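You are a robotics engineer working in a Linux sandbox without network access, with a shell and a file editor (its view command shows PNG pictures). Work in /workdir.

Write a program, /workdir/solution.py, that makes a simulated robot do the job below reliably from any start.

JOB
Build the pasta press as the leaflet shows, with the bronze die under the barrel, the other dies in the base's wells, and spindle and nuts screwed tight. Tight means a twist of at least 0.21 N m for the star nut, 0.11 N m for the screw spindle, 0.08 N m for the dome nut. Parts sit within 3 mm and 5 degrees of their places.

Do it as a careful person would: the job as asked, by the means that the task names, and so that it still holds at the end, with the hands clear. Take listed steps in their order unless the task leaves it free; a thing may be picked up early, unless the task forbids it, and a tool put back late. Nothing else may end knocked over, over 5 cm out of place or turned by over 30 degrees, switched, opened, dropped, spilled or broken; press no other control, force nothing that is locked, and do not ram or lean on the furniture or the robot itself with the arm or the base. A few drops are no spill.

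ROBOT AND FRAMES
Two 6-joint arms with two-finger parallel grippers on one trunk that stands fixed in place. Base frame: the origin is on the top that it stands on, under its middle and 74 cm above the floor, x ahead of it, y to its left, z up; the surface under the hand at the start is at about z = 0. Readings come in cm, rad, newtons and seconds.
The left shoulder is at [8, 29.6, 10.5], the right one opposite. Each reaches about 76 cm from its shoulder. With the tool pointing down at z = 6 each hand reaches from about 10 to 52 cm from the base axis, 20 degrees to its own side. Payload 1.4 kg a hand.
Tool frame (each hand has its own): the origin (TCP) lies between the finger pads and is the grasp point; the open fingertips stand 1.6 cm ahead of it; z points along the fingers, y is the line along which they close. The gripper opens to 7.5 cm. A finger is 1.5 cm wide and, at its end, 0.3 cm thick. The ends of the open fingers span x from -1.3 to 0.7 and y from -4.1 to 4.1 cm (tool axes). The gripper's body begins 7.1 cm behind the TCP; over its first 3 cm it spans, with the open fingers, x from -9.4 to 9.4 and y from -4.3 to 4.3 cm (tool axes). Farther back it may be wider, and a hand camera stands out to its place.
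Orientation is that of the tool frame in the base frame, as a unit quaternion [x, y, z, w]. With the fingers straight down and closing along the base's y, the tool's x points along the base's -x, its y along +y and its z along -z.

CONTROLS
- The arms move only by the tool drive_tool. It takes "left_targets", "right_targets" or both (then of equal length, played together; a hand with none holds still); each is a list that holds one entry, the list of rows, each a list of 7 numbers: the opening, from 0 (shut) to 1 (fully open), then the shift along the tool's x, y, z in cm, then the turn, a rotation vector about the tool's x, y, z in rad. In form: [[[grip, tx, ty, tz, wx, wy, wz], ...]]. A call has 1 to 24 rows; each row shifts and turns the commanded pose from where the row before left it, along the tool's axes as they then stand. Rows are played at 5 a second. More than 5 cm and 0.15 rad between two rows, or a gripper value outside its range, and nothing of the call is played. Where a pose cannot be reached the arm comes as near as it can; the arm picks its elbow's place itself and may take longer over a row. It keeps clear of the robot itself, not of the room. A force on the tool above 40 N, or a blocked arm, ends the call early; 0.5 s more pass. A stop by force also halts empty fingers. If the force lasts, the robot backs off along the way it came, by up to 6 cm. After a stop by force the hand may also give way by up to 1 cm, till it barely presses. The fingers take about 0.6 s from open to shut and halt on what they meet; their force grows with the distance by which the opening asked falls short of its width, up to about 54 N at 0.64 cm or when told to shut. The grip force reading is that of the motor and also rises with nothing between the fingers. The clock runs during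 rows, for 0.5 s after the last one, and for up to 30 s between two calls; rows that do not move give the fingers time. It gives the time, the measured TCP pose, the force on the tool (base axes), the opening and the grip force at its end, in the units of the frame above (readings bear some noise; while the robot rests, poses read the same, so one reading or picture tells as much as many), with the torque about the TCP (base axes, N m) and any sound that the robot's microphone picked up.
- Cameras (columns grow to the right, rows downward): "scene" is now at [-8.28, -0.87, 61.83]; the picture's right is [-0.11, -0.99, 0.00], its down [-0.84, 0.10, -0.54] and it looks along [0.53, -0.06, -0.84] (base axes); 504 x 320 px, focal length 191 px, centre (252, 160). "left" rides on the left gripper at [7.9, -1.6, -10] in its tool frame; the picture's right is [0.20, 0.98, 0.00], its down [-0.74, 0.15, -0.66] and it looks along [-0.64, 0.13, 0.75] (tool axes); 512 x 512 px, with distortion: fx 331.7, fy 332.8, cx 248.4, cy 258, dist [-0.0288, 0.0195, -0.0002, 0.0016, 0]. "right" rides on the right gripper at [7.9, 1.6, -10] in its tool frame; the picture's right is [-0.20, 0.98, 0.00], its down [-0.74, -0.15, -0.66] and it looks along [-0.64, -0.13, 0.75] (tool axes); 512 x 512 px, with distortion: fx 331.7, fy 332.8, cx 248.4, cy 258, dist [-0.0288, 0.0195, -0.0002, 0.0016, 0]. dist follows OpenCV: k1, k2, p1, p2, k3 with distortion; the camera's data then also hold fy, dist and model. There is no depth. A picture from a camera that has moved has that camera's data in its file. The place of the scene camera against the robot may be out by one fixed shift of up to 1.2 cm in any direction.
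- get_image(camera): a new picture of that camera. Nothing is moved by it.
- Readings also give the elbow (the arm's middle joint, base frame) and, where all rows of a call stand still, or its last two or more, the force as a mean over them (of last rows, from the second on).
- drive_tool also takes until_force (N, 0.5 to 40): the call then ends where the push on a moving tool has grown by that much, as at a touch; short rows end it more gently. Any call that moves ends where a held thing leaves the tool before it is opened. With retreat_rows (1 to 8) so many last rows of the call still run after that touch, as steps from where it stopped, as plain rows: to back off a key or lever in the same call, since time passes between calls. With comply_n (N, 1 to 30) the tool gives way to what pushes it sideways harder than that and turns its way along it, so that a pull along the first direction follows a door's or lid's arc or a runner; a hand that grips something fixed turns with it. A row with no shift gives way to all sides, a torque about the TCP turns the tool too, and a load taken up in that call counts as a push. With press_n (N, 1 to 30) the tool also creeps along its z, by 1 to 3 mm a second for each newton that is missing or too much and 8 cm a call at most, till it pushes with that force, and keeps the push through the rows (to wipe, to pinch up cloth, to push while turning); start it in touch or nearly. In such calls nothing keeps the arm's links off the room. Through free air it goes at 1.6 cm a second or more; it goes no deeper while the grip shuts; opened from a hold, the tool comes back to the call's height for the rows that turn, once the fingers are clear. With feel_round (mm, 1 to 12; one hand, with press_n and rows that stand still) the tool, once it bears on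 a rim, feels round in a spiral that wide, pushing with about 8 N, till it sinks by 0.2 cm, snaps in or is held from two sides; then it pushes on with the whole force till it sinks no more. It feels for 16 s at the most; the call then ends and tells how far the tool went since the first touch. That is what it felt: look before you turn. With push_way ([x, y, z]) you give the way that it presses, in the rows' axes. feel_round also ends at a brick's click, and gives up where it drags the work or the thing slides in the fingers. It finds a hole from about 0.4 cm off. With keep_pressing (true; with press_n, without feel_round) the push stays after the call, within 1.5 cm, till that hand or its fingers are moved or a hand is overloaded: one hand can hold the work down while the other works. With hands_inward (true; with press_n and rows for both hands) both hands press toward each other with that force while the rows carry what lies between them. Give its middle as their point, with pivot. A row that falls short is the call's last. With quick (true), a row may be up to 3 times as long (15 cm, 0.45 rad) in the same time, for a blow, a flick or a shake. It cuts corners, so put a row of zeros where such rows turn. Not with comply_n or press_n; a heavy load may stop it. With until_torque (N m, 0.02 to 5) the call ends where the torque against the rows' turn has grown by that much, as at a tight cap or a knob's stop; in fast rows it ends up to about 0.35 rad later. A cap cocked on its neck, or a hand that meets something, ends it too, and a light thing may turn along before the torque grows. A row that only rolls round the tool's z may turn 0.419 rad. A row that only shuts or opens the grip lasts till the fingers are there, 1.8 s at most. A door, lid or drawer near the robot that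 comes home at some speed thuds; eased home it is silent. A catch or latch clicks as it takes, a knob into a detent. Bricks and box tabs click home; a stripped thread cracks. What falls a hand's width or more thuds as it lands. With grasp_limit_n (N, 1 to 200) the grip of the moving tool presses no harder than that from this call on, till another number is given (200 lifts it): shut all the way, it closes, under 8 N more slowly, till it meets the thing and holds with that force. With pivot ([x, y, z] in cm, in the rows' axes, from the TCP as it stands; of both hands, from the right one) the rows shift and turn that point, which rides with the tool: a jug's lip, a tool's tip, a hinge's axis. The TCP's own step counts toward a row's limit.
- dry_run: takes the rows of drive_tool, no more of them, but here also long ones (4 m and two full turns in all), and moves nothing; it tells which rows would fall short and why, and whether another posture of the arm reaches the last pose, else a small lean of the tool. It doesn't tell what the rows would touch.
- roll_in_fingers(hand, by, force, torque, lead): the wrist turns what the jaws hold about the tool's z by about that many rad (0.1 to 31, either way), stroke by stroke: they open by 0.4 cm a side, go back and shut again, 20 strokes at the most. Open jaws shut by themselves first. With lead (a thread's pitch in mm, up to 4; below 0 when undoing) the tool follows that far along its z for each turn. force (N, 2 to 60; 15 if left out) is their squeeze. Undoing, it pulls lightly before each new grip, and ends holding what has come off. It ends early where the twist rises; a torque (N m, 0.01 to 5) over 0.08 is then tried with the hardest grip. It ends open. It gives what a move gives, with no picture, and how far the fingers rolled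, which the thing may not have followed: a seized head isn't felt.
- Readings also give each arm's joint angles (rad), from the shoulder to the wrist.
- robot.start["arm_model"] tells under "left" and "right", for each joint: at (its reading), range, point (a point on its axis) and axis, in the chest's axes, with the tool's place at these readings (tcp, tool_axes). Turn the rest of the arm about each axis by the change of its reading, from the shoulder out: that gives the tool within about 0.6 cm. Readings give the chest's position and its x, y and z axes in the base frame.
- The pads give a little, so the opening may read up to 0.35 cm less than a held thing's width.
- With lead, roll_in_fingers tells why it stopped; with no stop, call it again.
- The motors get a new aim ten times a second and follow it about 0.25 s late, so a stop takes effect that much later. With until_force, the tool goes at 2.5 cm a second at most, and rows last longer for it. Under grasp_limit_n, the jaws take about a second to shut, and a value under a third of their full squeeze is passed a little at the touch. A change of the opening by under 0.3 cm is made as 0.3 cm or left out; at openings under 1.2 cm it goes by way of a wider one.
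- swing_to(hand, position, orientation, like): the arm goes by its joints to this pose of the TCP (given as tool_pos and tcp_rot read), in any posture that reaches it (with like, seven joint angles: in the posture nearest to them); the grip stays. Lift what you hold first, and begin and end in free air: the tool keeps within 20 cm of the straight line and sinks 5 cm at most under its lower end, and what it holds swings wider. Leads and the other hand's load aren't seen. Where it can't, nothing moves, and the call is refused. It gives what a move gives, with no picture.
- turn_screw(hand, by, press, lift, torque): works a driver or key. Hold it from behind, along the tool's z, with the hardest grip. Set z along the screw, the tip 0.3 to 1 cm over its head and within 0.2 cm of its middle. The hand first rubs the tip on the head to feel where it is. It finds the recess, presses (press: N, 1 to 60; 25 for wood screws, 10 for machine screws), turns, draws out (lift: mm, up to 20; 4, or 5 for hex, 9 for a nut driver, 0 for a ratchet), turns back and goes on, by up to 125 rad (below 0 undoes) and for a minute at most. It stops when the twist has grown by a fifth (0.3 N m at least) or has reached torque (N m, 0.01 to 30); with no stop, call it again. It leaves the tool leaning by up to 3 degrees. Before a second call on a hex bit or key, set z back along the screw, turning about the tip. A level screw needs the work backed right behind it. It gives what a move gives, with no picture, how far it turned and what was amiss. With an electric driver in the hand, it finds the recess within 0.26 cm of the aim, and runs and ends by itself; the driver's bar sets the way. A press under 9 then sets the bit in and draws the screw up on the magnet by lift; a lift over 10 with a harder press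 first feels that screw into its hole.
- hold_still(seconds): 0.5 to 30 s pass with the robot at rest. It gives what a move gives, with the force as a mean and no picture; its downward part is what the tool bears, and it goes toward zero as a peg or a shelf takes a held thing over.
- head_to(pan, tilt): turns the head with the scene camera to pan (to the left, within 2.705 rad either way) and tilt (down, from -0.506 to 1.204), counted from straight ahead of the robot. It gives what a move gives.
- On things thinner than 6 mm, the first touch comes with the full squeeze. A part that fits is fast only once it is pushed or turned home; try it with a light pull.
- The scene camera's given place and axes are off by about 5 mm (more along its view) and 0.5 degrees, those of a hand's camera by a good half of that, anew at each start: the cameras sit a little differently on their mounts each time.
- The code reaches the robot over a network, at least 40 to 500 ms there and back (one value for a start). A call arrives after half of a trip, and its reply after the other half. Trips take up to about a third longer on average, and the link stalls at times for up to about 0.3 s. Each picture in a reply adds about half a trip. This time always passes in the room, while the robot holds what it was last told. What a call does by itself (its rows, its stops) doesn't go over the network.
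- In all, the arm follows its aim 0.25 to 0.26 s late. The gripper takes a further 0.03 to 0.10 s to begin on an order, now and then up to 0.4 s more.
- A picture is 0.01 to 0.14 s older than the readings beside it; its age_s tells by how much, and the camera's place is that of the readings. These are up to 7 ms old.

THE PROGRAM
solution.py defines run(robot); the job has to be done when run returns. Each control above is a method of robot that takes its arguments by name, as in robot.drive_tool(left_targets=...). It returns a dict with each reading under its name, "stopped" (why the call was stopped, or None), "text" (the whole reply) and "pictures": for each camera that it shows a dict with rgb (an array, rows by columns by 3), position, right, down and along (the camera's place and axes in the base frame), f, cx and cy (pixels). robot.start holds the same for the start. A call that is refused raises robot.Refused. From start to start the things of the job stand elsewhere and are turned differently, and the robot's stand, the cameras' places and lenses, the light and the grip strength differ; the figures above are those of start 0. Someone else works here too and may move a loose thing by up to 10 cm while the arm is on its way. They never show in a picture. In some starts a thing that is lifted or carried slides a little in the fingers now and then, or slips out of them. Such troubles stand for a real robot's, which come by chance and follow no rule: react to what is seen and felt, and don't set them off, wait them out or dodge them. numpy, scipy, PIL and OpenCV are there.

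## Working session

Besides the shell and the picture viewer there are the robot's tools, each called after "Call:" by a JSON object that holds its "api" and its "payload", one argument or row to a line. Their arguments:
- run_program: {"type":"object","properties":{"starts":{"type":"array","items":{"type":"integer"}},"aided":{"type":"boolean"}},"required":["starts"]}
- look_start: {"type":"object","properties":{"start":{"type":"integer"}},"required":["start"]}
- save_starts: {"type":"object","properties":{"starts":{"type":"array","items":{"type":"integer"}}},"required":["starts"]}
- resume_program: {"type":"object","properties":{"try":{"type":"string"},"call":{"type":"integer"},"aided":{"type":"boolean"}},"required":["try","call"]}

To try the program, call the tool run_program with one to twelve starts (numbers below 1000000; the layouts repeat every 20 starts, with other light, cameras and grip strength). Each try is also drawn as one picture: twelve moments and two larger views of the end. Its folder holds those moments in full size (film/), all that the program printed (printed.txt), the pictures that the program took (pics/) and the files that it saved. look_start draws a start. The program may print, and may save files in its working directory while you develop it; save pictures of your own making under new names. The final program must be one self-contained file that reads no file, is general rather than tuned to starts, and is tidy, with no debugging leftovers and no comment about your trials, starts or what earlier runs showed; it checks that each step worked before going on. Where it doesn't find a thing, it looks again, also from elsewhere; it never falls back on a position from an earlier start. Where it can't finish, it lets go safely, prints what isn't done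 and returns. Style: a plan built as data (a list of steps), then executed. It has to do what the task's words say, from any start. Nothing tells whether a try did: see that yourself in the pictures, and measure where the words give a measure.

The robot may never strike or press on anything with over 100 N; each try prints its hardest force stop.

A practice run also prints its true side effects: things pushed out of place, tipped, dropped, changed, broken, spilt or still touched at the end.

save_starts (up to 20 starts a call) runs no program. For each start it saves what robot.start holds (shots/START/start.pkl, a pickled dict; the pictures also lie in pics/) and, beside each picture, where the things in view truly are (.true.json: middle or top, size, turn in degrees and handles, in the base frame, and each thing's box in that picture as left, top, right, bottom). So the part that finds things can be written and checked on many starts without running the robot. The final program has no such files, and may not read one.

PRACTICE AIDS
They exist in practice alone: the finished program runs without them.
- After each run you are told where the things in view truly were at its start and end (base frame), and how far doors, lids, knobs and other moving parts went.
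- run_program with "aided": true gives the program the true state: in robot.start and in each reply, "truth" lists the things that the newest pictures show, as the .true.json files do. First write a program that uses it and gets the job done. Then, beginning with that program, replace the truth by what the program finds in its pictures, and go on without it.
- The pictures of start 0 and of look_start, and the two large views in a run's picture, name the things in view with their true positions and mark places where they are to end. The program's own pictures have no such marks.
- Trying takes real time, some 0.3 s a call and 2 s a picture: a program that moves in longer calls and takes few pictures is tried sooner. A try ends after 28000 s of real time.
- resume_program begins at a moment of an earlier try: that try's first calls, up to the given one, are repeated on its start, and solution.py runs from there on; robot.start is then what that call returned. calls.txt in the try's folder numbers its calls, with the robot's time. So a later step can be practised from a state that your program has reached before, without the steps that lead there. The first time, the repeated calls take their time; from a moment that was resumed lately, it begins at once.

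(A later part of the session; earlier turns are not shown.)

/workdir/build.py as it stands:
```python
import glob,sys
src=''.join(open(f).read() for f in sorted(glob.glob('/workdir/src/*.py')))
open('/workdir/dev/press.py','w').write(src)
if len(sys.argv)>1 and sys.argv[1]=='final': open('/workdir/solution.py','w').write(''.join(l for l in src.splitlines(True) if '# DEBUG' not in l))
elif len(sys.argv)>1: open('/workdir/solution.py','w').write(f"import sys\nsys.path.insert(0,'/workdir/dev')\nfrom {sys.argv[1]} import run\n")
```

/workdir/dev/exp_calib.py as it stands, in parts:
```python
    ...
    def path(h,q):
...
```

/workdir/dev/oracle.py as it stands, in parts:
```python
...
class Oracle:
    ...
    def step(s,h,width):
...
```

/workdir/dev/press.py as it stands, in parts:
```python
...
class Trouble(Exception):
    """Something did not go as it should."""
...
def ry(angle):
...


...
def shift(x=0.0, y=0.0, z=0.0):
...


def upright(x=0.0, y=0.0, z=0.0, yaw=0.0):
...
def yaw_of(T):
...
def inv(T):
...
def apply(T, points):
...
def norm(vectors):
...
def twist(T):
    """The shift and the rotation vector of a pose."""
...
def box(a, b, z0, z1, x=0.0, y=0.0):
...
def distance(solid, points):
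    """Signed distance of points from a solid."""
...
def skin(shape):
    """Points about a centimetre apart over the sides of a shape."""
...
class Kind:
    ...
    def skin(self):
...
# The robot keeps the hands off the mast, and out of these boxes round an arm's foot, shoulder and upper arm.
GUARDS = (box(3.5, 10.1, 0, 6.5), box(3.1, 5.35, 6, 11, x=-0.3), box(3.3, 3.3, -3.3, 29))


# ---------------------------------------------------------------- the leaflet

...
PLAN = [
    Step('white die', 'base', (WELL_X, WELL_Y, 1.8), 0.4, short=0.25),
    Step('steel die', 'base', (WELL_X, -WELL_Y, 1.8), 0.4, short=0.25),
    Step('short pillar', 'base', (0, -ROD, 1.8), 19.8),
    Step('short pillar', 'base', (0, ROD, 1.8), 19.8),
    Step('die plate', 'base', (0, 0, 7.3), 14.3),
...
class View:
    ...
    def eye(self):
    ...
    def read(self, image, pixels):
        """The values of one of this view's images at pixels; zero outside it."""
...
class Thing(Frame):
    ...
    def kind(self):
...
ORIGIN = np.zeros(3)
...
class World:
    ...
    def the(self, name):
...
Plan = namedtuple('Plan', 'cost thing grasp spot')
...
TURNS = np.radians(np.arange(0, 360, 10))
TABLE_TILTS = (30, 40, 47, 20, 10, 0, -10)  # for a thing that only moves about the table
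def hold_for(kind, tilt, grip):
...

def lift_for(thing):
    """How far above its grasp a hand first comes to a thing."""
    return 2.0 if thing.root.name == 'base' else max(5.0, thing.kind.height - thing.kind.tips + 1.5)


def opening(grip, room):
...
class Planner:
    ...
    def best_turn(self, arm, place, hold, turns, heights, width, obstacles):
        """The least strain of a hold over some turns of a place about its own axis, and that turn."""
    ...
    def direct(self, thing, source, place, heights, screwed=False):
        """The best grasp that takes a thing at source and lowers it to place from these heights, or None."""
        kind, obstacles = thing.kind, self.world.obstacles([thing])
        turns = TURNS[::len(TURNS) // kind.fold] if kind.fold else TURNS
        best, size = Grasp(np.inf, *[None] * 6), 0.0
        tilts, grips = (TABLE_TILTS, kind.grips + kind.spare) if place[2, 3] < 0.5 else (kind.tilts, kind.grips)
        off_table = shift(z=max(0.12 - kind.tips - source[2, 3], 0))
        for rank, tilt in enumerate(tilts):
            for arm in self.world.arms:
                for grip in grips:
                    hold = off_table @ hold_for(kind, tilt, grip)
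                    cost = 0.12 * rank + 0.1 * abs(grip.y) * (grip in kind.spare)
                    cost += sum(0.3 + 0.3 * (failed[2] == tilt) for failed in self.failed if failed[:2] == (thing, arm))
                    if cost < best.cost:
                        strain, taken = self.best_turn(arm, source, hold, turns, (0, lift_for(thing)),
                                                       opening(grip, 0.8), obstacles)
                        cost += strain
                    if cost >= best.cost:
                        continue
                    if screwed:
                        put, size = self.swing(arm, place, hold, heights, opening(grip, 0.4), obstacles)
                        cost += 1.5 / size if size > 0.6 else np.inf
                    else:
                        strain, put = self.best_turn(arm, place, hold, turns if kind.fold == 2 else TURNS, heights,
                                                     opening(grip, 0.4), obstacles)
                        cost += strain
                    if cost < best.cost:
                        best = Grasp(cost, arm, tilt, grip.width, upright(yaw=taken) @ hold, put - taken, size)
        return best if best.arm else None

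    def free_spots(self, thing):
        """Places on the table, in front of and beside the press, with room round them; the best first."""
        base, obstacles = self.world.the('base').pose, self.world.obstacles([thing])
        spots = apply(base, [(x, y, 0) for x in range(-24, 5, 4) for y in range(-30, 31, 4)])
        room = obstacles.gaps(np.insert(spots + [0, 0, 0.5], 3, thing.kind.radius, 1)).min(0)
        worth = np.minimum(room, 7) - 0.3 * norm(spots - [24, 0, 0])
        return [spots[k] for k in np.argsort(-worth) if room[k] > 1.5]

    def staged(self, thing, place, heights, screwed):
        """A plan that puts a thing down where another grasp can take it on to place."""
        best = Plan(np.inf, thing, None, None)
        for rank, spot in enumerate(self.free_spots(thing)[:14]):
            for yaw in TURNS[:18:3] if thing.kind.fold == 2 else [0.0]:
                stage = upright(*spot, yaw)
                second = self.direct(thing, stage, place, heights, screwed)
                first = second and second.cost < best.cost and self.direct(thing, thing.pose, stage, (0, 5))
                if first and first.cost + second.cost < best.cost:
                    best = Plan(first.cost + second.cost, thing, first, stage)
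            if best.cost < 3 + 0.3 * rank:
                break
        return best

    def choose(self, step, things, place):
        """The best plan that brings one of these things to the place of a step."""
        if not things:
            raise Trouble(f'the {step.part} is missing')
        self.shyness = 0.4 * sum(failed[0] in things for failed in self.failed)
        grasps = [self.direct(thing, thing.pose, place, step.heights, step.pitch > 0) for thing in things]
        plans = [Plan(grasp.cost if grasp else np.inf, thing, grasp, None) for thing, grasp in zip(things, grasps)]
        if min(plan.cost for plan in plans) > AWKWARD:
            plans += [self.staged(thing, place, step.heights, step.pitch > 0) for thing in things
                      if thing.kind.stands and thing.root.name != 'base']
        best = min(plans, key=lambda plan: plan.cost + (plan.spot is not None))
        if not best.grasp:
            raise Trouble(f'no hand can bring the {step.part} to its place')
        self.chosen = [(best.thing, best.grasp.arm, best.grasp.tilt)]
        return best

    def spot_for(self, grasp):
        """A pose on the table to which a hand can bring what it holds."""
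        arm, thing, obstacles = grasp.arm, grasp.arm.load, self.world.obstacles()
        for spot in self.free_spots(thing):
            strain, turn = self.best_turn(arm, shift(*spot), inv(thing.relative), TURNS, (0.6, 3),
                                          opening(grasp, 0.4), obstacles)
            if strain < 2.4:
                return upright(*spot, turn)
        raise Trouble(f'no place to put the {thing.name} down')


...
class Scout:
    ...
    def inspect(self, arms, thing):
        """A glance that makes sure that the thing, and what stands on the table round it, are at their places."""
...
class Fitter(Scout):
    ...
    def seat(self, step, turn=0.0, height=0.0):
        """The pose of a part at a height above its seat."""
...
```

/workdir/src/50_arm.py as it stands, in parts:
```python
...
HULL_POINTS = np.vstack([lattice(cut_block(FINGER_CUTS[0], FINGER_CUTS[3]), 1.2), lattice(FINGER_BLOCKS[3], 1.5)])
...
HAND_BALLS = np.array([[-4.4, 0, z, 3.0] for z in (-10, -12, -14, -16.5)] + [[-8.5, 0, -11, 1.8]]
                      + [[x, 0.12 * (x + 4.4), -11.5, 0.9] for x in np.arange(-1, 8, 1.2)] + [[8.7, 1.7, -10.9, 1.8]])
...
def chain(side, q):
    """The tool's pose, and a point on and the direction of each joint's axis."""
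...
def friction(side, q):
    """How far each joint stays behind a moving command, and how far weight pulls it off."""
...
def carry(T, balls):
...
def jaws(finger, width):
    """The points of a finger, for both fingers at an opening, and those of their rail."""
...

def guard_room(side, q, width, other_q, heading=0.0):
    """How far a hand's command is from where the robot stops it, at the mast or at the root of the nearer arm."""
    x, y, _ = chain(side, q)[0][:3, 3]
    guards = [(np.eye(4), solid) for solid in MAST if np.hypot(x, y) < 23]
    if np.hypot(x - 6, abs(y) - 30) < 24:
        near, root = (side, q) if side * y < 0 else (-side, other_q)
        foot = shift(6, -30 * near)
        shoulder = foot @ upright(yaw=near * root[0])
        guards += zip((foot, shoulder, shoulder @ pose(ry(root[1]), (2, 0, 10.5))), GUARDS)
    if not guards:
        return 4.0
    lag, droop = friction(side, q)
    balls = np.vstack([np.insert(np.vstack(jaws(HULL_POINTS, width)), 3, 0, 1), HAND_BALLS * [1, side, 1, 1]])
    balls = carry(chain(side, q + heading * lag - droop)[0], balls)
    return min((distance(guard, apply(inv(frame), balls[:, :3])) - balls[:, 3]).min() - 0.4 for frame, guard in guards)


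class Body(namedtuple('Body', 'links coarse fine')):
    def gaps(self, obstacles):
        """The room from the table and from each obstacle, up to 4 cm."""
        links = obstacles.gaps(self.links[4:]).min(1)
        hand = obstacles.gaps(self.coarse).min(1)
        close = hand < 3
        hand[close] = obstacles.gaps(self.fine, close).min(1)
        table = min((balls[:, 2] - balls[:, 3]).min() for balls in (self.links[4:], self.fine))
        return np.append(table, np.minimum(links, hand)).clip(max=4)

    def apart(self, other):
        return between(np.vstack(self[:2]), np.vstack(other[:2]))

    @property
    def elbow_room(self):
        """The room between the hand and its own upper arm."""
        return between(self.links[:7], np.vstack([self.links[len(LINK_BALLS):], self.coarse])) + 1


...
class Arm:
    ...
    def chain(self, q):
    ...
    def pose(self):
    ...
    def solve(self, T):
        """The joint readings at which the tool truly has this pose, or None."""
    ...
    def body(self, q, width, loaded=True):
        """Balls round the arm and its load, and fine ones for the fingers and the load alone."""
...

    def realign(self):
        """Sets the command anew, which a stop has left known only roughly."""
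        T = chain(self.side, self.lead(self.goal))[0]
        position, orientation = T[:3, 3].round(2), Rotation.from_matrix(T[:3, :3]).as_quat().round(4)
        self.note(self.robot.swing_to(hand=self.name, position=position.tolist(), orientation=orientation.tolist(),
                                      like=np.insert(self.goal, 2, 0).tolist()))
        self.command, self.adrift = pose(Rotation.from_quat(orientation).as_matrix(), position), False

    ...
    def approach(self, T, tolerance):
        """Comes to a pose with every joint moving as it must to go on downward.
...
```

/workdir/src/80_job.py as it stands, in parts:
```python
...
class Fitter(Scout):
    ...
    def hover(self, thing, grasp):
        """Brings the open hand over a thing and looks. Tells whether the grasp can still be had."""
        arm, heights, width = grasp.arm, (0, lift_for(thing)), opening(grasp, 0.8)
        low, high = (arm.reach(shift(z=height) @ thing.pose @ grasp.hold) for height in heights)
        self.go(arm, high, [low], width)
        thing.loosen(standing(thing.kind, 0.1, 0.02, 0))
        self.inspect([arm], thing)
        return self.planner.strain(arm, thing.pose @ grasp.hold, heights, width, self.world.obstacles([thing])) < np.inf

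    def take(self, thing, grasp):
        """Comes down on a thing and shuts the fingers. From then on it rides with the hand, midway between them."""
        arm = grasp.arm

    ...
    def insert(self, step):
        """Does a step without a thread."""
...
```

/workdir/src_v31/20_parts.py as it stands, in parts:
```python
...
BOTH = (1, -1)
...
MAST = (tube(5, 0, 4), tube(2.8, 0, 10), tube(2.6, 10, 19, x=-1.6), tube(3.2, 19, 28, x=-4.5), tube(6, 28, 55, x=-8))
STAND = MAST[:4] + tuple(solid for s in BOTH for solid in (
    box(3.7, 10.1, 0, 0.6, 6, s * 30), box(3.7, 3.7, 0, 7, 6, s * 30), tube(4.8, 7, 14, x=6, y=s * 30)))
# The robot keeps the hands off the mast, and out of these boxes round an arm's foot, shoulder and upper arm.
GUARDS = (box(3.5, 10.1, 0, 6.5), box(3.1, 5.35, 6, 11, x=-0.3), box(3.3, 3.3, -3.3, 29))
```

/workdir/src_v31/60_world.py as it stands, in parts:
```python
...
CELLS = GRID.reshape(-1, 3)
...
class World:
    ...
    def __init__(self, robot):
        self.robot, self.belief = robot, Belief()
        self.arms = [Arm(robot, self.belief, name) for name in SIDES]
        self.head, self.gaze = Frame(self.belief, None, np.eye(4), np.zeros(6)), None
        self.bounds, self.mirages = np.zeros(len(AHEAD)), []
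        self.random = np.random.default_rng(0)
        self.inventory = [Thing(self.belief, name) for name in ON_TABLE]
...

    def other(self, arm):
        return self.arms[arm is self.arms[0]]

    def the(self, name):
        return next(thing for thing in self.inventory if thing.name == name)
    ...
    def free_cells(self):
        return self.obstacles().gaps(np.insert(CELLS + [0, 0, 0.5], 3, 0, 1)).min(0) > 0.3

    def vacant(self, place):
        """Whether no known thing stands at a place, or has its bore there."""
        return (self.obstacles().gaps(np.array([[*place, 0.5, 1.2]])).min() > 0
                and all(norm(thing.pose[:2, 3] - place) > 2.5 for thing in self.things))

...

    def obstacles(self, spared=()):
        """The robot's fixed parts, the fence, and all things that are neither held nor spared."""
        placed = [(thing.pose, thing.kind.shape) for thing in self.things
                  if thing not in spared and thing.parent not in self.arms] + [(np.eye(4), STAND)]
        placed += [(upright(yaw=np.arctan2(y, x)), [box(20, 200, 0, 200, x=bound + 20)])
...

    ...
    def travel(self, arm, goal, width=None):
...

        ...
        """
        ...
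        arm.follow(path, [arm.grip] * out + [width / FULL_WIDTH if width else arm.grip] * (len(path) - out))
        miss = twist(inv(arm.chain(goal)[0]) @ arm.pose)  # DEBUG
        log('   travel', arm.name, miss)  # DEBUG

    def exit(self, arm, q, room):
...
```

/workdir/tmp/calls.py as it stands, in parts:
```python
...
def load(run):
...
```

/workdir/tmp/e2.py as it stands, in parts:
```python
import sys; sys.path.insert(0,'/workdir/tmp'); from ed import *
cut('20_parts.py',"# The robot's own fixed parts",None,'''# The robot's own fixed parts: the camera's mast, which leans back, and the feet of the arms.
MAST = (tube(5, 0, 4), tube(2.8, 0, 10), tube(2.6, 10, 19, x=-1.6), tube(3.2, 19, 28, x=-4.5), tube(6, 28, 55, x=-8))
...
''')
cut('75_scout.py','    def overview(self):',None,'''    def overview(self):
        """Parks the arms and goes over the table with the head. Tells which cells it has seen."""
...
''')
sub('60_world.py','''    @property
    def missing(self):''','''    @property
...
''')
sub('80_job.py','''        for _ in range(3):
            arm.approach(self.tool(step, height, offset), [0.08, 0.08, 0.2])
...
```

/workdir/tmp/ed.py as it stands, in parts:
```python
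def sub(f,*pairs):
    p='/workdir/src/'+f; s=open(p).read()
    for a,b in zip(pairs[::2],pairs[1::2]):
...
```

```bash
cd /workdir && python3 - <<'EOF'
import sys,re
sys.path.insert(0,'/workdir/tmp'); from ed import *
sub('60_world.py',
"""    def other(self, arm):
        return self.arms[arm is self.arms[0]]

""","",
"""        self.arms = [Arm(robot, self.belief, name) for name in SIDES]
""",
"""        self.arms = [Arm(robot, self.belief, name) for name in SIDES]
        self.arms[1].partner, self.arms[0].partner = self.arms
""",
"""        return self.obstacles().gaps(np.insert(CELLS + [0, 0, 0.5], 3, 0, 1)).min(0) > 0.3""",
"""        return self.obstacles(fixed=STAND).gaps(np.insert(CELLS + [0, 0, 0.5], 3, 0, 1)).min(0) > 0.3""",
"return (self.obstacles().gaps(np.array([[*place, 0.5, 1.2]])).min() > 0",
"return (self.obstacles(fixed=MAST).gaps(np.array([[*place, 0.5, 1.2]])).min() > 0",
"def obstacles(self, spared=()):","def obstacles(self, spared=(), fixed=STAND + HEELS):",
"+ [(np.eye(4), STAND)]","+ [(np.eye(4), fixed)]",
"""        miss = twist(inv(arm.chain(goal)[0]) @ arm.pose)  # DEBUG
        log('   travel', arm.name, miss)  # DEBUG
""",
"""        log('   travel', arm.name, twist(inv(arm.chain(goal)[0]) @ arm.pose), arm.astray)  # DEBUG
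        if arm.astray:
            arm.realign()
""")
sub('20_parts.py',
"""# The robot keeps the hands off""",
"""# Room to be left at the inner ends of the feet.
HEELS = tuple(box(3.0, 5.5, 0, 6, 6, s * 20.5) for s in BOTH)
# The robot keeps the hands off""")
for f in ('60_world.py','70_planner.py','75_scout.py','80_job.py'):
    p='/workdir/src/'+f; s=open(p).read()
    s=re.sub(r'(self\.world|self|world)\.other\(arm\)','arm.partner',s); open(p,'w').write(s)
EOF
grep -n "partner" src/*.py; cd tmp; python3 t3.py 031_start177 1 2000 | grep -B6 -A2 "STOP" | grep -v until_torque | cut -c1-250 | head -40; grep -n "robot's body" -B8 ../runs/031_start177/log.txt | cut -c1-220 | head -30
```

```text
src/50_arm.py:171:        self.adrift, self.partner = False, None
src/50_arm.py:309:                self.partner.halt(reply)
src/60_world.py:33:        self.arms[1].partner, self.arms[0].partner = self.arms
src/60_world.py:280:        return arm.body(q, FULL_WIDTH).apart(arm.partner.body(other_q, FULL_WIDTH))
src/60_world.py:284:        obstacles, other_q = self.obstacles(), arm.partner.q
src/60_world.py:285:        other = arm.partner.body(other_q, FULL_WIDTH)
src/60_world.py:406:        obstacles, best, best_q, other_q = self.obstacles(), 0.0, None, arm.partner.q
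src/60_world.py:407:        others = [arm.partner.body(q, FULL_WIDTH) for q in busy]
src/70_planner.py:60:            guard = guard_room(arm.side, q, width, arm.partner.rest, np.sign(readings[0] - readings[-1]))
src/75_scout.py:28:        world, other = self.world, arm.partner
src/75_scout.py:73:                                           spared, [arm.partner.q]))
src/80_job.py:120:        watcher, skin = arm.partner, arm.load.kind.skin[arm.load.kind.skin[:, 2] < 2.5]
307 drive left 13 [32.5 10.4 21.7] cmd-pos [-1.  0. -0.] q [0.92 0.03 1.53 1.29 2.38 1.11] dq [ -5. -19.  20. -25. -16. -22.] F [1.0, -4.6, 3.2] [0.06, 0.0, 0.04] {}  []
308 drive left 1 [32.5 10.4 21.6] cmd-pos [-1.  0. -0.] q [0.92 0.03 1.54 1.28 2.38 1.09] dq [ -3. -14.  14. -12. -13.   0.] F [1.7, -5.4, 4.9] [0.11, 0.04, 0.07] {}  []
310 drive left 13 [32.4 10.5 21.6] cmd-pos [-0. -0. -0.] q [0.93 0.03 1.54 1.29 2.39 1.11] dq [ -8. -19.  18. -28. -21. -24.] F [0.7, -4.1, 3.3] [0.07, -0.02, 0.08] {}  []
311 drive left 1 [32.4 10.4 21.5] cmd-pos [-0.  0.  0.] q [0.93 0.03 1.54 1.28 2.38 1.1 ] dq [ -8. -17.  14. -20. -18.  -9.] F [1.6, -3.0, 2.1] [0.09, 0.02, 0.01] {}  []
313 drive left 2 [32.4 10.8 20.8] cmd-pos [ 1. -0.  3.] q [ 0.63 -0.32  1.93  0.73  1.57  0.02] dq [ -8.  10. -24.  20. -22. -29.] F [-3.8, 0.7, -1.1] [-0.24, -0.22, 0.23] {}  []
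314 drive left 2 [32.4 10.7 20.8] cmd-pos [1. 0. 3.] q [ 0.63 -0.32  1.93  0.73  1.57  0.02] dq [-16.   9. -21.  16. -39. -49.] F [-4.5, -2.6, 0.1] [0.24, -0.14, 0.72] {}  []
--
639 drive left 24 [22.6 12.  26.8] cmd-pos [0. 3. 1.] q [ 0.67 -0.95  2.27  0.54  1.37  0.14] dq [ -1.   0. -11.  16.  11.  -8.] F [-1.0, -0.5, -4.2] [-0.1, -0.07, 0.03] {}  []
640 drive left 19 [22.  42.3 26.2] cmd-pos [-4. -1.  1.] q [-0.7  -0.57  1.75  1.27  1.48 -0.14] dq [-21.  -4.  -5.  15. -18. -16.] F [0.8, -2.6, -4.3] [0.02, -0.04, 0.06] {}  []
641 drive right 24 [17.5 -4.9  9. ] cmd-pos [2. 4. 2.] q [ 1.21 -0.53  2.52  0.36  1.68  0.02] dq [  3.  -4.  11. -34.  17.  22.] F [2.0, 2.5, 1.4] [-0.07, 0.02, 0.07] {}  []
642 drive right 4 [13.8 -3.4  7.9] cmd-pos [ 1.  2. -0.] q [ 1.36 -0.53  2.57  0.28  1.71  0.04] dq [ -2.  -1.  11. -26.   5.  15.] F [1.6, 2.9, 1.2] [-0.1, -0.01, 0.06] {}  []
644 drive right 3 [13.6 -3.9  7.1] cmd-pos [1. 3. 0.] q [ 1.37 -0.56  2.63  0.24  1.72  0.05] dq [  0.   3.   6. -25.   6.  16.] F [2.4, 2.6, 1.5] [-0.1, -0.01, 0.1] {}  []
645 drive right 4 [13.5 -3.9  5.9] cmd-pos [  1.   2. -22.] q [ 1.37 -0.53  2.65  0.2   1.72  0.05] dq [  -1.   52.   78. -144.    8.   15.] F [1.0, -4.2, 31.5] [-4.73, 2.25, 0.37] {}  []
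647 drive right 9 [13.  -3.6  6. ] cmd-pos [  6.  -3. -36.] q [ 1.36 -0.53  2.65  0.19  1.66  0.04] dq [  10.   86.  116. -198.   61.   32.] F [1.0, -2.7, 7.9] [-1.36, 0.64, 0.25] {} STOP []
691- 634 1331.6    look left base 0.73 d0.3; leaflet 1.00 d0.3; dome nut 0.82 d1.3
692- 638 1336.6    look left base 0.87 d0.3; leaflet 1.00 d0.3; dome nut 0.80 d0.9
693- 638 1336.6 grasp right 2.45 45 False
694- 640 1351.0    travel left [-2.5 2.0 -0.0 mm -1.1 0.3 0.3 deg]
695- 642 1358.2    travel right [4.7 0.6 1.0 mm 0.2 1.1 -0.7 deg]
696- 643 1358.2    look right base 0.88 d2.7; leaflet 0.99 d2.7; dome nut 0.78 d5.5
697- 646 1361.6    slack dome nut 0.75 96 0.76 96 False
698- 646 1361.6    look right leaflet 1.00 d2.5; dome nut 0.75 d2.7
699: 647 1363.8 STOPPED stopped in row 6 (right hand): the force on the tool passed its limit at 46 N (the readings are from after the stop) (hand on the robot's body); the commanded pose is now the measured one
700: 647 1363.8 TROUBLE the right arm stopped in row 6 (right hand): the force on the tool passed its limit at 46 N (the readings are from after the stop) (hand on the robot's body); the commanded pose is now the measure
```

```bash
cd /workdir && python3 - <<'EOF'
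import sys,re
sys.path.insert(0,'/workdir/tmp'); from ed import *
sub('20_parts.py',
"""# Room to be left at the inner ends of the feet.
HEELS = tuple(box(3.0, 5.5, 0, 6, 6, s * 20.5) for s in BOTH)
""","",
"""box(3.3, 3.3, -3.3, 29))
""",
"""box(3.3, 3.3, -3.3, 29))
FEET = tuple(GUARDS[0]._replace(x=6, y=s * 30) for s in BOTH)
SOLE = box(2.0, 15, 0, 5.5)  # a hand's camera needs this much room at the ends of a foot
""")
sub('60_world.py',"fixed=STAND + HEELS","fixed=STAND + FEET")
cut('50_arm.py',"def guard_room(","class Body(",'''def guard_room(side, q, width, other_q, heading=0.0):
    """How far a hand's command is from where the robot stops it, at the mast or at the root of the nearer arm."""
    x, y, _ = chain(side, q)[0][:3, 3]
    whole, camera = slice(None), slice(-1, None)
    guards = [(np.eye(4), solid, whole) for solid in MAST if np.hypot(x, y) < 23]
    if np.hypot(x - 6, abs(y) - 30) < 30:
        near, root = (side, q) if side * y < 0 else (-side, other_q)
        foot = shift(6, -30 * near)
        shoulder = foot @ upright(yaw=near * root[0])
        guards += zip((foot, shoulder, shoulder @ pose(ry(root[1]), (2, 0, 10.5))), GUARDS, [whole] * 3)
        guards.append((foot, SOLE, camera))
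    if not guards:
        return 4.0
    lag, droop = friction(side, q)
    balls = np.vstack([np.insert(np.vstack(jaws(HULL_POINTS, width)), 3, 0, 1), HAND_BALLS * [1, side, 1, 1]])
    balls = carry(chain(side, q + heading * lag - droop)[0], balls)
    return min((distance(solid, apply(inv(frame), balls[part, :3])) - balls[part, 3]).min() - 0.4
               for frame, solid, part in guards)


''')
sub('80_job.py',
"""        self.inspect([arm], thing)
        arm.approach(tool(0), [0.2, 0.2, 0.12])
        if norm((arm.pose - tool(0))[:3, 3]) > 0.6:
            arm.adrift = True
            raise Trouble(f'the fingers do not get down to the {thing.name}')
""",
"""        arm.confirm()
        self.inspect([arm], thing)
        arm.approach(tool(0), [0.2, 0.2, 0.12])
        arm.confirm()
""")
sub('50_arm.py',
"""    def realign(self):""",
"""    def confirm(self):
        \"\"\"Makes sure that nothing has held the hand back from its goal.\"\"\"
        if norm((self.pose - self.chain(self.goal)[0])[:3, 3]) > 0.9:
            self.adrift = True
            raise Trouble(f'something is in the way of the {self.name} hand')

    def realign(self):""")
EOF
python3 build.py && cat > tmp/c1.py <<'EOF'
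import sys,pickle,time; sys.path.insert(0,'/workdir/dev')
import press
from press import *
np.set_printoptions(precision=2,suppress=True,linewidth=170)
job,k=pickle.load(open('/workdir/runs/031_start169/st/95.pkl','rb')); w=job.world; w.arms[1].partner,w.arms[0].partner=w.arms
P=job.planner; P.shyness=0; t=w.the('die plate'); ob=w.obstacles([t])
for th in w.things: print(th.name,th.pose[:3,3],round(yaw_of(th.pose),2))
for arm in w.arms:
  for tilt in TABLE_TILTS:
    out=[]
    for g in t.kind.grips:
      for turn in (0,np.pi):
        tool=t.pose@upright(yaw=turn)@hold_for(t.kind,tilt,g); qs=[arm.solve(shift(z=h)@tool) for h in (0,5)]
        if min(map(leeway,qs))<.06: out.append('ik'); continue
        b=arm.body(qs[0],opening(g,.8)); out.append(f'{b.gaps(ob).min():.1f}/{guard_room(arm.side,qs[0],opening(g,.8),arm.partner.rest):.1f}/{b.elbow_room:.1f}')
    print(arm.name,tilt,out)
EOF
python3 tmp/c1.py
```

```text
leaflet [41.34 -4.39  0.05] 0.13
rack [35.4  36.41 -0.02] -0.08
base [26.17 13.63 -0.02] -0.17
die plate [9.99 1.15 0.  ] 0.03
crosshead [18.31 36.39  0.  ] -0.14
wheel [ 29.61 -30.57  -0.  ] -0.68
barrel [ 32.32 -17.19  -0.  ] -0.4
piston [ 15.19 -17.63  -0.01] -0.64
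white die [22.67 -8.82 -0.04] -0.27
steel die [28.55 56.16  0.  ] 1.0
bronze die [30.35  0.04  0.01] 0.01
star nut [13.31 48.57  0.01] -2.34
star nut [ 6.34 45.06 -0.  ] -0.44
dome nut [ 15.93 -30.72   0.  ] -0.91
long pillar [36.09 44.62  0.78] -0.08
short pillar [25.22  7.46  1.78] 0.01
long pillar [35.16 33.65  0.77] -0.08
short pillar [27.21 19.74  1.78] -1.74
washer [29.88 45.17  1.59] -0.08
washer [29.43 39.69  1.58] -0.08
spindle [28.47 31.48  0.8 ] -0.08
left 30 ['ik', '0.1/4.0/18.1', '-1.1/-0.2/17.5', 'ik', 'ik', '0.1/4.3/16.3', '-1.7/-0.8/15.6', 'ik']
left 40 ['ik', '0.1/4.6/17.8', '-3.4/-1.4/16.9', 'ik', 'ik', '0.1/4.8/16.6', '-2.7/-1.5/15.7', 'ik']
left 47 ['ik', '-1.4/5.0/17.5', '-4.5/-2.1/16.0', 'ik', 'ik', '-1.5/5.1/17.0', '-3.7/-1.6/15.0', 'ik']
left 20 ['ik', '0.1/2.7/17.9', '-0.1/0.3/17.8', 'ik', 'ik', '0.1/3.4/16.4', '-0.6/0.4/16.0', 'ik']
left 10 ['ik', '0.1/1.9/17.6', '-0.7/-0.4/17.7', 'ik', 'ik', '0.1/3.0/16.2', '0.1/0.8/16.2', 'ik']
left 0 ['ik', '0.1/1.8/16.9', '-1.3/-0.6/17.2', 'ik', 'ik', '0.1/2.4/15.7', '-0.0/0.6/15.8', 'ik']
left -10 ['-0.1/2.8/11.1', '-0.1/0.8/15.9', '-0.9/0.2/16.2', 'ik', 'ik', '-0.1/1.7/14.7', '-0.2/0.8/14.9', 'ik']
right 30 ['-1.4/-1.7/19.3', 'ik', 'ik', '0.1/3.8/19.9', '-0.9/-0.7/17.4', 'ik', 'ik', '0.1/4.3/18.1']
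right 40 ['-2.6/-2.5/18.4', 'ik', 'ik', '0.1/4.6/19.4', '-2.5/-1.5/17.4', 'ik', 'ik', '0.1/4.8/18.3']
right 47 ['-4.4/-2.8/17.6', 'ik', 'ik', '-0.8/4.8/19.1', '-4.0/-2.2/16.7', 'ik', 'ik', '-0.8/5.0/18.5']
right 20 ['-1.1/-1.9/19.4', 'ik', 'ik', '0.1/3.2/19.5', '-0.2/-0.5/17.7', 'ik', 'ik', '0.1/3.9/17.9']
right 10 ['-2.3/-2.9/19.0', 'ik', 'ik', '0.1/3.0/18.8', '-0.7/-1.3/17.5', 'ik', 'ik', '0.1/3.7/17.4']
right 0 ['-2.5/-2.7/18.2', 'ik', 'ik', '0.1/2.6/17.9', '-1.3/-1.7/16.8', 'ik', 'ik', '0.1/3.3/16.6']
right -10 ['-1.2/-1.2/16.7', 'ik', '-0.1/1.4/13.1', '-0.1/2.1/16.5', '-0.9/-1.0/15.5', 'ik', 'ik', '-0.1/2.9/15.3']
```

```bash
cd /workdir && cat > tmp/c2.py <<'EOF'
import sys,pickle,time; sys.path.insert(0,'/workdir/dev')
import press
from press import *
np.set_printoptions(precision=2,suppress=True,linewidth=170)
job,k=pickle.load(open('/workdir/runs/031_start169/st/95.pkl','rb')); w=job.world; w.arms[1].partner,w.arms[0].partner=w.arms
P=job.planner; P.shyness=0; t=w.the('die plate'); ob=w.obstacles([t]); step=PLAN[4]; place=job.seat(step)
print(P.failed)
d=lambda g:g and (round(g.cost,2),g.arm.name,g.tilt)
print(d(P.direct(t,t.pose,place,step.heights)))
for spot in P.free_spots(t)[:25]:
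    t0=time.time()
    print(spot,[(d(P.direct(t,t.pose,upright(*spot,yaw),(0,5))),d(P.direct(t,upright(*spot,yaw),place,step.heights))) for yaw in TURNS[:18:3]],round(time.time()-t0,1))
EOF
python3 tmp/c2.py
```

```text
[(<press.Thing object at 0x7f3ff8205cd0>, <press.Arm object at 0x7f3ff823d310>, 45), (<press.Thing object at 0x7f3ff8205cd0>, <press.Arm object at 0x7f3ff823d310>, 45)]
None
```

```bash
cd /workdir && python3 - <<'EOF'
import sys,re
sys.path.insert(0,'/workdir/tmp'); from ed import *
cut('70_planner.py',"    def free_spots(self, thing):","    def choose(",'''    def free_spots(self, thing):
        """Poses on the table, round about the press, at which a thing has room; the best first."""
        base, obstacles, kind = self.world.the('base').pose, self.world.obstacles([thing]), thing.kind
        yaws = TURNS[:18:3] if kind.fold == 2 else [0.0]
        outline = np.vstack([kind.skin[kind.skin[:, 2] < 1], ORIGIN]) + [0, 0, 0.5]
        spots = [upright(*apply(base, (x, y, 0))[:2], yaw=yaw)
                 for x in range(-24, 13, 4) for y in range(-42, 43, 4) for yaw in yaws]
        room = np.array([obstacles.gaps(np.insert(apply(spot, outline), 3, 0, 1)).min() for spot in spots])
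        worth = np.minimum(room, 7) - 0.3 * norm(np.array(spots)[:, :2, 3] - [24, 0])
        return [spots[k] for k in np.argsort(-worth) if room[k] > 1.5][:20 * len(yaws)]

    def staged(self, thing, place, heights, screwed):
        """A plan that puts a thing down where another grasp can take it on to place."""
        best, spots = Plan(np.inf, thing, None, None), self.free_spots(thing)
        for rank, spot in enumerate(spots):
            second = self.direct(thing, spot, place, heights, screwed)
            first = second and second.cost < best.cost and self.direct(thing, thing.pose, spot, (0, 5))
            if first and first.cost + second.cost < best.cost:
                best = Plan(first.cost + second.cost, thing, first, spot)
            if best.cost < 2.5 + 7 * rank / len(spots):
                break
        return best

''')
sub('70_planner.py',
"""            strain, turn = self.best_turn(arm, shift(*spot), inv(thing.relative), TURNS, (0.6, 3),
                                          opening(grasp, 0.4), obstacles)
            if strain < 2.4:
                return upright(*spot, turn)
""",
"""            strain, turn = self.best_turn(arm, spot, inv(thing.relative), end_turns(thing.kind), (0.6, 3),
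                                          opening(grasp, 0.4), obstacles)
            if strain < 2.4:
                return spot @ upright(yaw=turn)
""",
"self.best_turn(arm, place, hold, turns if kind.fold == 2 else TURNS, heights,","self.best_turn(arm, place, hold, end_turns(kind), heights,",
"""def lift_for(thing):""",
"""def end_turns(kind):
    \"\"\"The turns with which a kind of thing may be put at a place.\"\"\"
    return (0, np.pi) if kind.fold == 2 else TURNS


def lift_for(thing):""")
EOF
python3 build.py && cat > tmp/c2.py <<'EOF'
import sys,pickle,time; sys.path.insert(0,'/workdir/dev')
import press
from press import *
np.set_printoptions(precision=2,suppress=True,linewidth=170)
job,k=pickle.load(open('/workdir/runs/031_start169/st/95.pkl','rb')); w=job.world; w.arms[1].partner,w.arms[0].partner=w.arms
P=job.planner; P.failed=[]; t=w.the('die plate'); ob=w.obstacles([t]); step=PLAN[4]; place=job.seat(step)
d=lambda g:g and (round(g.cost,2),g.arm.name,g.tilt)
t0=time.time(); sp=P.free_spots(t); print(len(sp),time.time()-t0,[(s[:2,3],round(yaw_of(s),1)) for s in sp[:12]])
p=P.choose(step,[t],place); print(p.cost,d(p.grasp),p.spot,time.time()-t0)
EOF
python3 tmp/c2.py
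```

```text
85 0.5525786876678467 [(array([15.31, -2.8 ]), np.float64(2.1)), (array([19.91,  0.49]), np.float64(1.0)), (array([15.97,  1.15]), np.float64(1.6)), (array([15.97,  1.15]), np.float64(1.0)), (array([15.31, -2.8 ]), np.float64(2.6)), (array([15.31, -2.8 ]), np.float64(1.6)), (array([10.7 , -6.08]), np.float64(2.1)), (array([10.7 , -6.08]), np.float64(2.6)), (array([15.31, -2.8 ]), np.float64(0.0)), (array([11.36, -2.13]), np.float64(0.0)), (array([14.65, -6.74]), np.float64(2.6)), (array([10.7 , -6.08]), np.float64(0.0))]
1.2567202068169077 (np.float64(0.32), 'right', 30) [[-0.5  -0.87  0.   15.31]
 [ 0.87 -0.5   0.   -2.8 ]
 [ 0.    0.    1.    0.  ]
 [ 0.    0.    0.    1.  ]] 1.7717652320861816
```

```bash
cd /workdir && (nohup nice -n 10 python3 dev/oracle.py "[0,2,4,6,8,10,12,14,16,18]" > tmp/w/e32a.txt 2>&1 &) ; (nohup nice -n 10 python3 dev/oracle.py "[1,3,5,7,9,11,13,15,17,19]" > tmp/w/e32b.txt 2>&1 &) ; grep -l "left the tool" runs/*/log.txt runs/*/printed.txt runs/*/calls.txt 2>/dev/null; for d in runs/02[7-9]_* runs/03*; do echo $d picks $(grep -c gripped $d/log.txt 2>/dev/null) $(grep -c "left the tool" $d/log.txt 2>/dev/null); done; grep -h "slack.*True" runs/02[7-9]_*/log.txt runs/03*/log.txt | cut -c1-120
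```

```text
runs/016_start101/log.txt
runs/027_start142/log.txt
runs/027_start142/printed.txt
runs/027_start140 picks 4 0
runs/027_start142 picks 11 2
runs/027_start146 picks 6 0
runs/027_start153 picks 18 0
runs/028_start140 picks 0 0
runs/029_start143 picks 14 0
runs/029_start149 picks 0 0
runs/029_start157 picks 2 0
runs/029_start166 picks 9 0
runs/030_start149 picks 0 0
runs/031_start162 picks 12 0
runs/031_start168 picks 12 0
runs/031_start169 picks 2 0
runs/031_start177 picks 10 0
 308  677.9    slack long pillar 0.74 149 0.85 150 True
  75  215.6    slack short pillar 0.68 74 0.83 90 True
  35  146.5    slack bronze die 0.50 94 0.93 94 True
 625 1665.6    slack rack 0.44 188 0.81 157 True
  93  243.1    slack die plate 0.27 406 0.86 407 True
  93  243.1    slack die plate 0.27 406 0.88 407 True
```

```bash
cd /workdir && grep -H "  truth " runs/02[7-9]_*/log.txt runs/03*/log.txt | awk -F'[][]' '{split($2,a," "); split($4,b," "); d=sqrt((a[1]-b[1])^2+(a[2]-b[2])^2); if (d>1.2) print $0}' | cut -c1-150
```

```text
runs/029_start166/log.txt: 182  402.1     truth crosshead [26.8 31.1  1.1] -> [21.  37.4  1.1] tilt 0
runs/031_start162/log.txt:  17   79.4     truth barrel [ 36.9 -22.3   3.1] -> [ 30.4 -21.4   3.1] tilt 0
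runs/031_start169/log.txt:  89  241.9     truth die plate [12.9 -5.9  0.7] -> [11.3 -0.8  0.7] tilt 0
runs/031_start169/log.txt:  90  243.5     truth die plate [11.3 -0.8  0.7] -> [10.7  1.   0.7] tilt 0
runs/031_start177/log.txt: 320  742.6     truth spindle [38.7 28.5  6.8] -> [32.1  9.4 20.8] tilt 0
```

```bash
cd /workdir && grep -n "left the tool" -B14 -A12 runs/027_start142/log.txt | cut -c1-220 | head -90; grep -n "left the tool" -B8 -A4 runs/016_start101/log.txt | cut -c1-220
```

```text
659- 330  744.2 check [ 0.09 -0.03  0.07]
660- 330  744.2 TRUE white die [-7.33  3.55  1.8 ] tilt 0 wanted [-7.5  3.6  1.8]
661- 330  744.2 SAVED 1 real 1224 cpu 137
662- 330  744.2 STEP 1 steel die
663- 330  744.2 grasp left 1.28 30.00 False
664- 332  756.0    travel left [-0.1 -0.1 -1.6 mm -0.0 0.0 0.1 deg]
665- 333  756.0    look left rack 0.87 d0.3; washer 0.69 d0.3; steel die 0.83 d1.4
666- 336  759.8    look left rack 0.81 d0.4; washer 0.80 d0.5; steel die 0.79 d0.6
667- 337  763.1    approach [-0.34  1.07  1.71]
668- 338  765.7    approach [-0.84 -0.12 -0.5 ]
669- 339  767.5 gripped 4.64 off [0.5 0.3 0.3 mm 0.1 0.2 -0.1 deg]
670- 341  775.0    travel right [-0.4 1.9 -3.3 mm 0.1 -0.7 -0.2 deg]
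671- 341  775.0 blocked
672- 342  782.9    travel left [4.5 -0.2 -0.0 mm -0.1 1.8 -0.2 deg]
673: 344  795.4 STOPPED stopped in row 9 (left hand): the held thing left the tool; the commanded pose is now the measured one
674: 344  795.4 TROUBLE the left arm stopped in row 9 (left hand): the held thing left the tool; the commanded pose is now the measured one
675- 344  795.4 SAVED 1 real 1294 cpu 146
676- 350  809.0    travel left [-0.3 0.1 0.1 mm -0.0 0.0 0.1 deg]
677- 351  809.0    look scene rack 0.84 d0.1; base 0.85 d0.1; die plate 0.91 d0.1; crosshead 0.94 d0.1; wheel 0.85 d0.2; barrel 0.93 d0.2; piston 0.89 d0.2; white die 0.83 d0.1; bronze die 1.00 d0.1; star nut 0.75 d0.1; 
678- 351  809.0         sight steel 0.32 0.03 19.75 -10.25 -0.33 [0.8  0.57 0.56]
679- 351  809.0         sight steel 0.23 0.01 34.25 -52.75 -0.89 [0.82 0.68 0.52]
680- 351  809.0         sight steel 0.23 0.02 51.25 34.75 0.54 [0.89 0.83 0.79]
681- 351  809.0         sight steel 0.21 0.01 33.25 -36.75 -0.72 [0.74 0.76 0.79]
682- 351  809.0         sight steel 0.21 0.00 26.75 48.75 0.96 [0.8  0.78 0.77]
683- 351  809.0       option steel die 0.51 [ 34.16 -52.64] -0.89
684- 351  809.0       option steel die 0.45 [26.71 49.11] 0.96
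685- 351  809.0 search ['steel die'] [23.79  4.29  2.44]
686- 353  819.9    travel left [0.3 1.1 -1.4 mm -0.1 -0.1 -0.5 deg]
1-  16   51.8 STEP 0 white die
2-  16   51.8 direct left 1.49 20.00
3-  19   60.6    look left barrel 0.92 d1.8; bronze die 0.96 d2.7; white die 0.86 d2.0
4-  22   64.2    look left barrel 0.89 d0.7; bronze die 0.91 d0.7; white die 0.84 d0.6
5-  23   67.1    approach [-0.9 -0.5 -1.9 mm -0.0 -0.4 0.3 deg]
6-  24   69.6    approach [-1.9 -0.0 -3.4 mm -0.2 -0.5 0.2 deg]
7-  25   71.2 gripped 4.60 off [-2.0 -0.3 -3.3 mm -0.0 -0.5 0.2 deg]
8:  26   73.2 STOPPED stopped in row 4 (left hand): the held thing left the tool; the commanded pose is now the measured one
9-  26   73.2                                 ~~~~~~^^^^^^^^^
10-  File "/workdir/dev/press.py", line 1513, in do
11-    self.insert(step, *self.fetch(step))
12-                       ~~~~~~~~~~^^^^^^
--
16-  File "/workdir/dev/press.py", line 1393, in pick
17-    arm.slide(shift(z=lift) @ arm.chain(arm.goal)[0], step=0.8)
18-    ~~~~~~~~~^^^^^^^^^^^^^^^^^^^^^^^^^^^^^^^^^^^^^^^^^^^^^^^^^^
19-  File "/workdir/dev/press.py", line 947, in slide
20-    return self.follow(path + path[-1:], **options)
21-           ~~~~~~~~~~~^^^^^^^^^^^^^^^^^^^^^^^^^^^^^
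22-  File "/workdir/dev/press.py", line 910, in follow
23-    raise Trouble(f"the {self.name} arm stopped: {reply['stopped'] or 'out of reach'}")
24:press.Trouble: the left arm stopped: stopped in row 4 (left hand): the held thing left the tool; the commanded pose is now the measured one
25-
```

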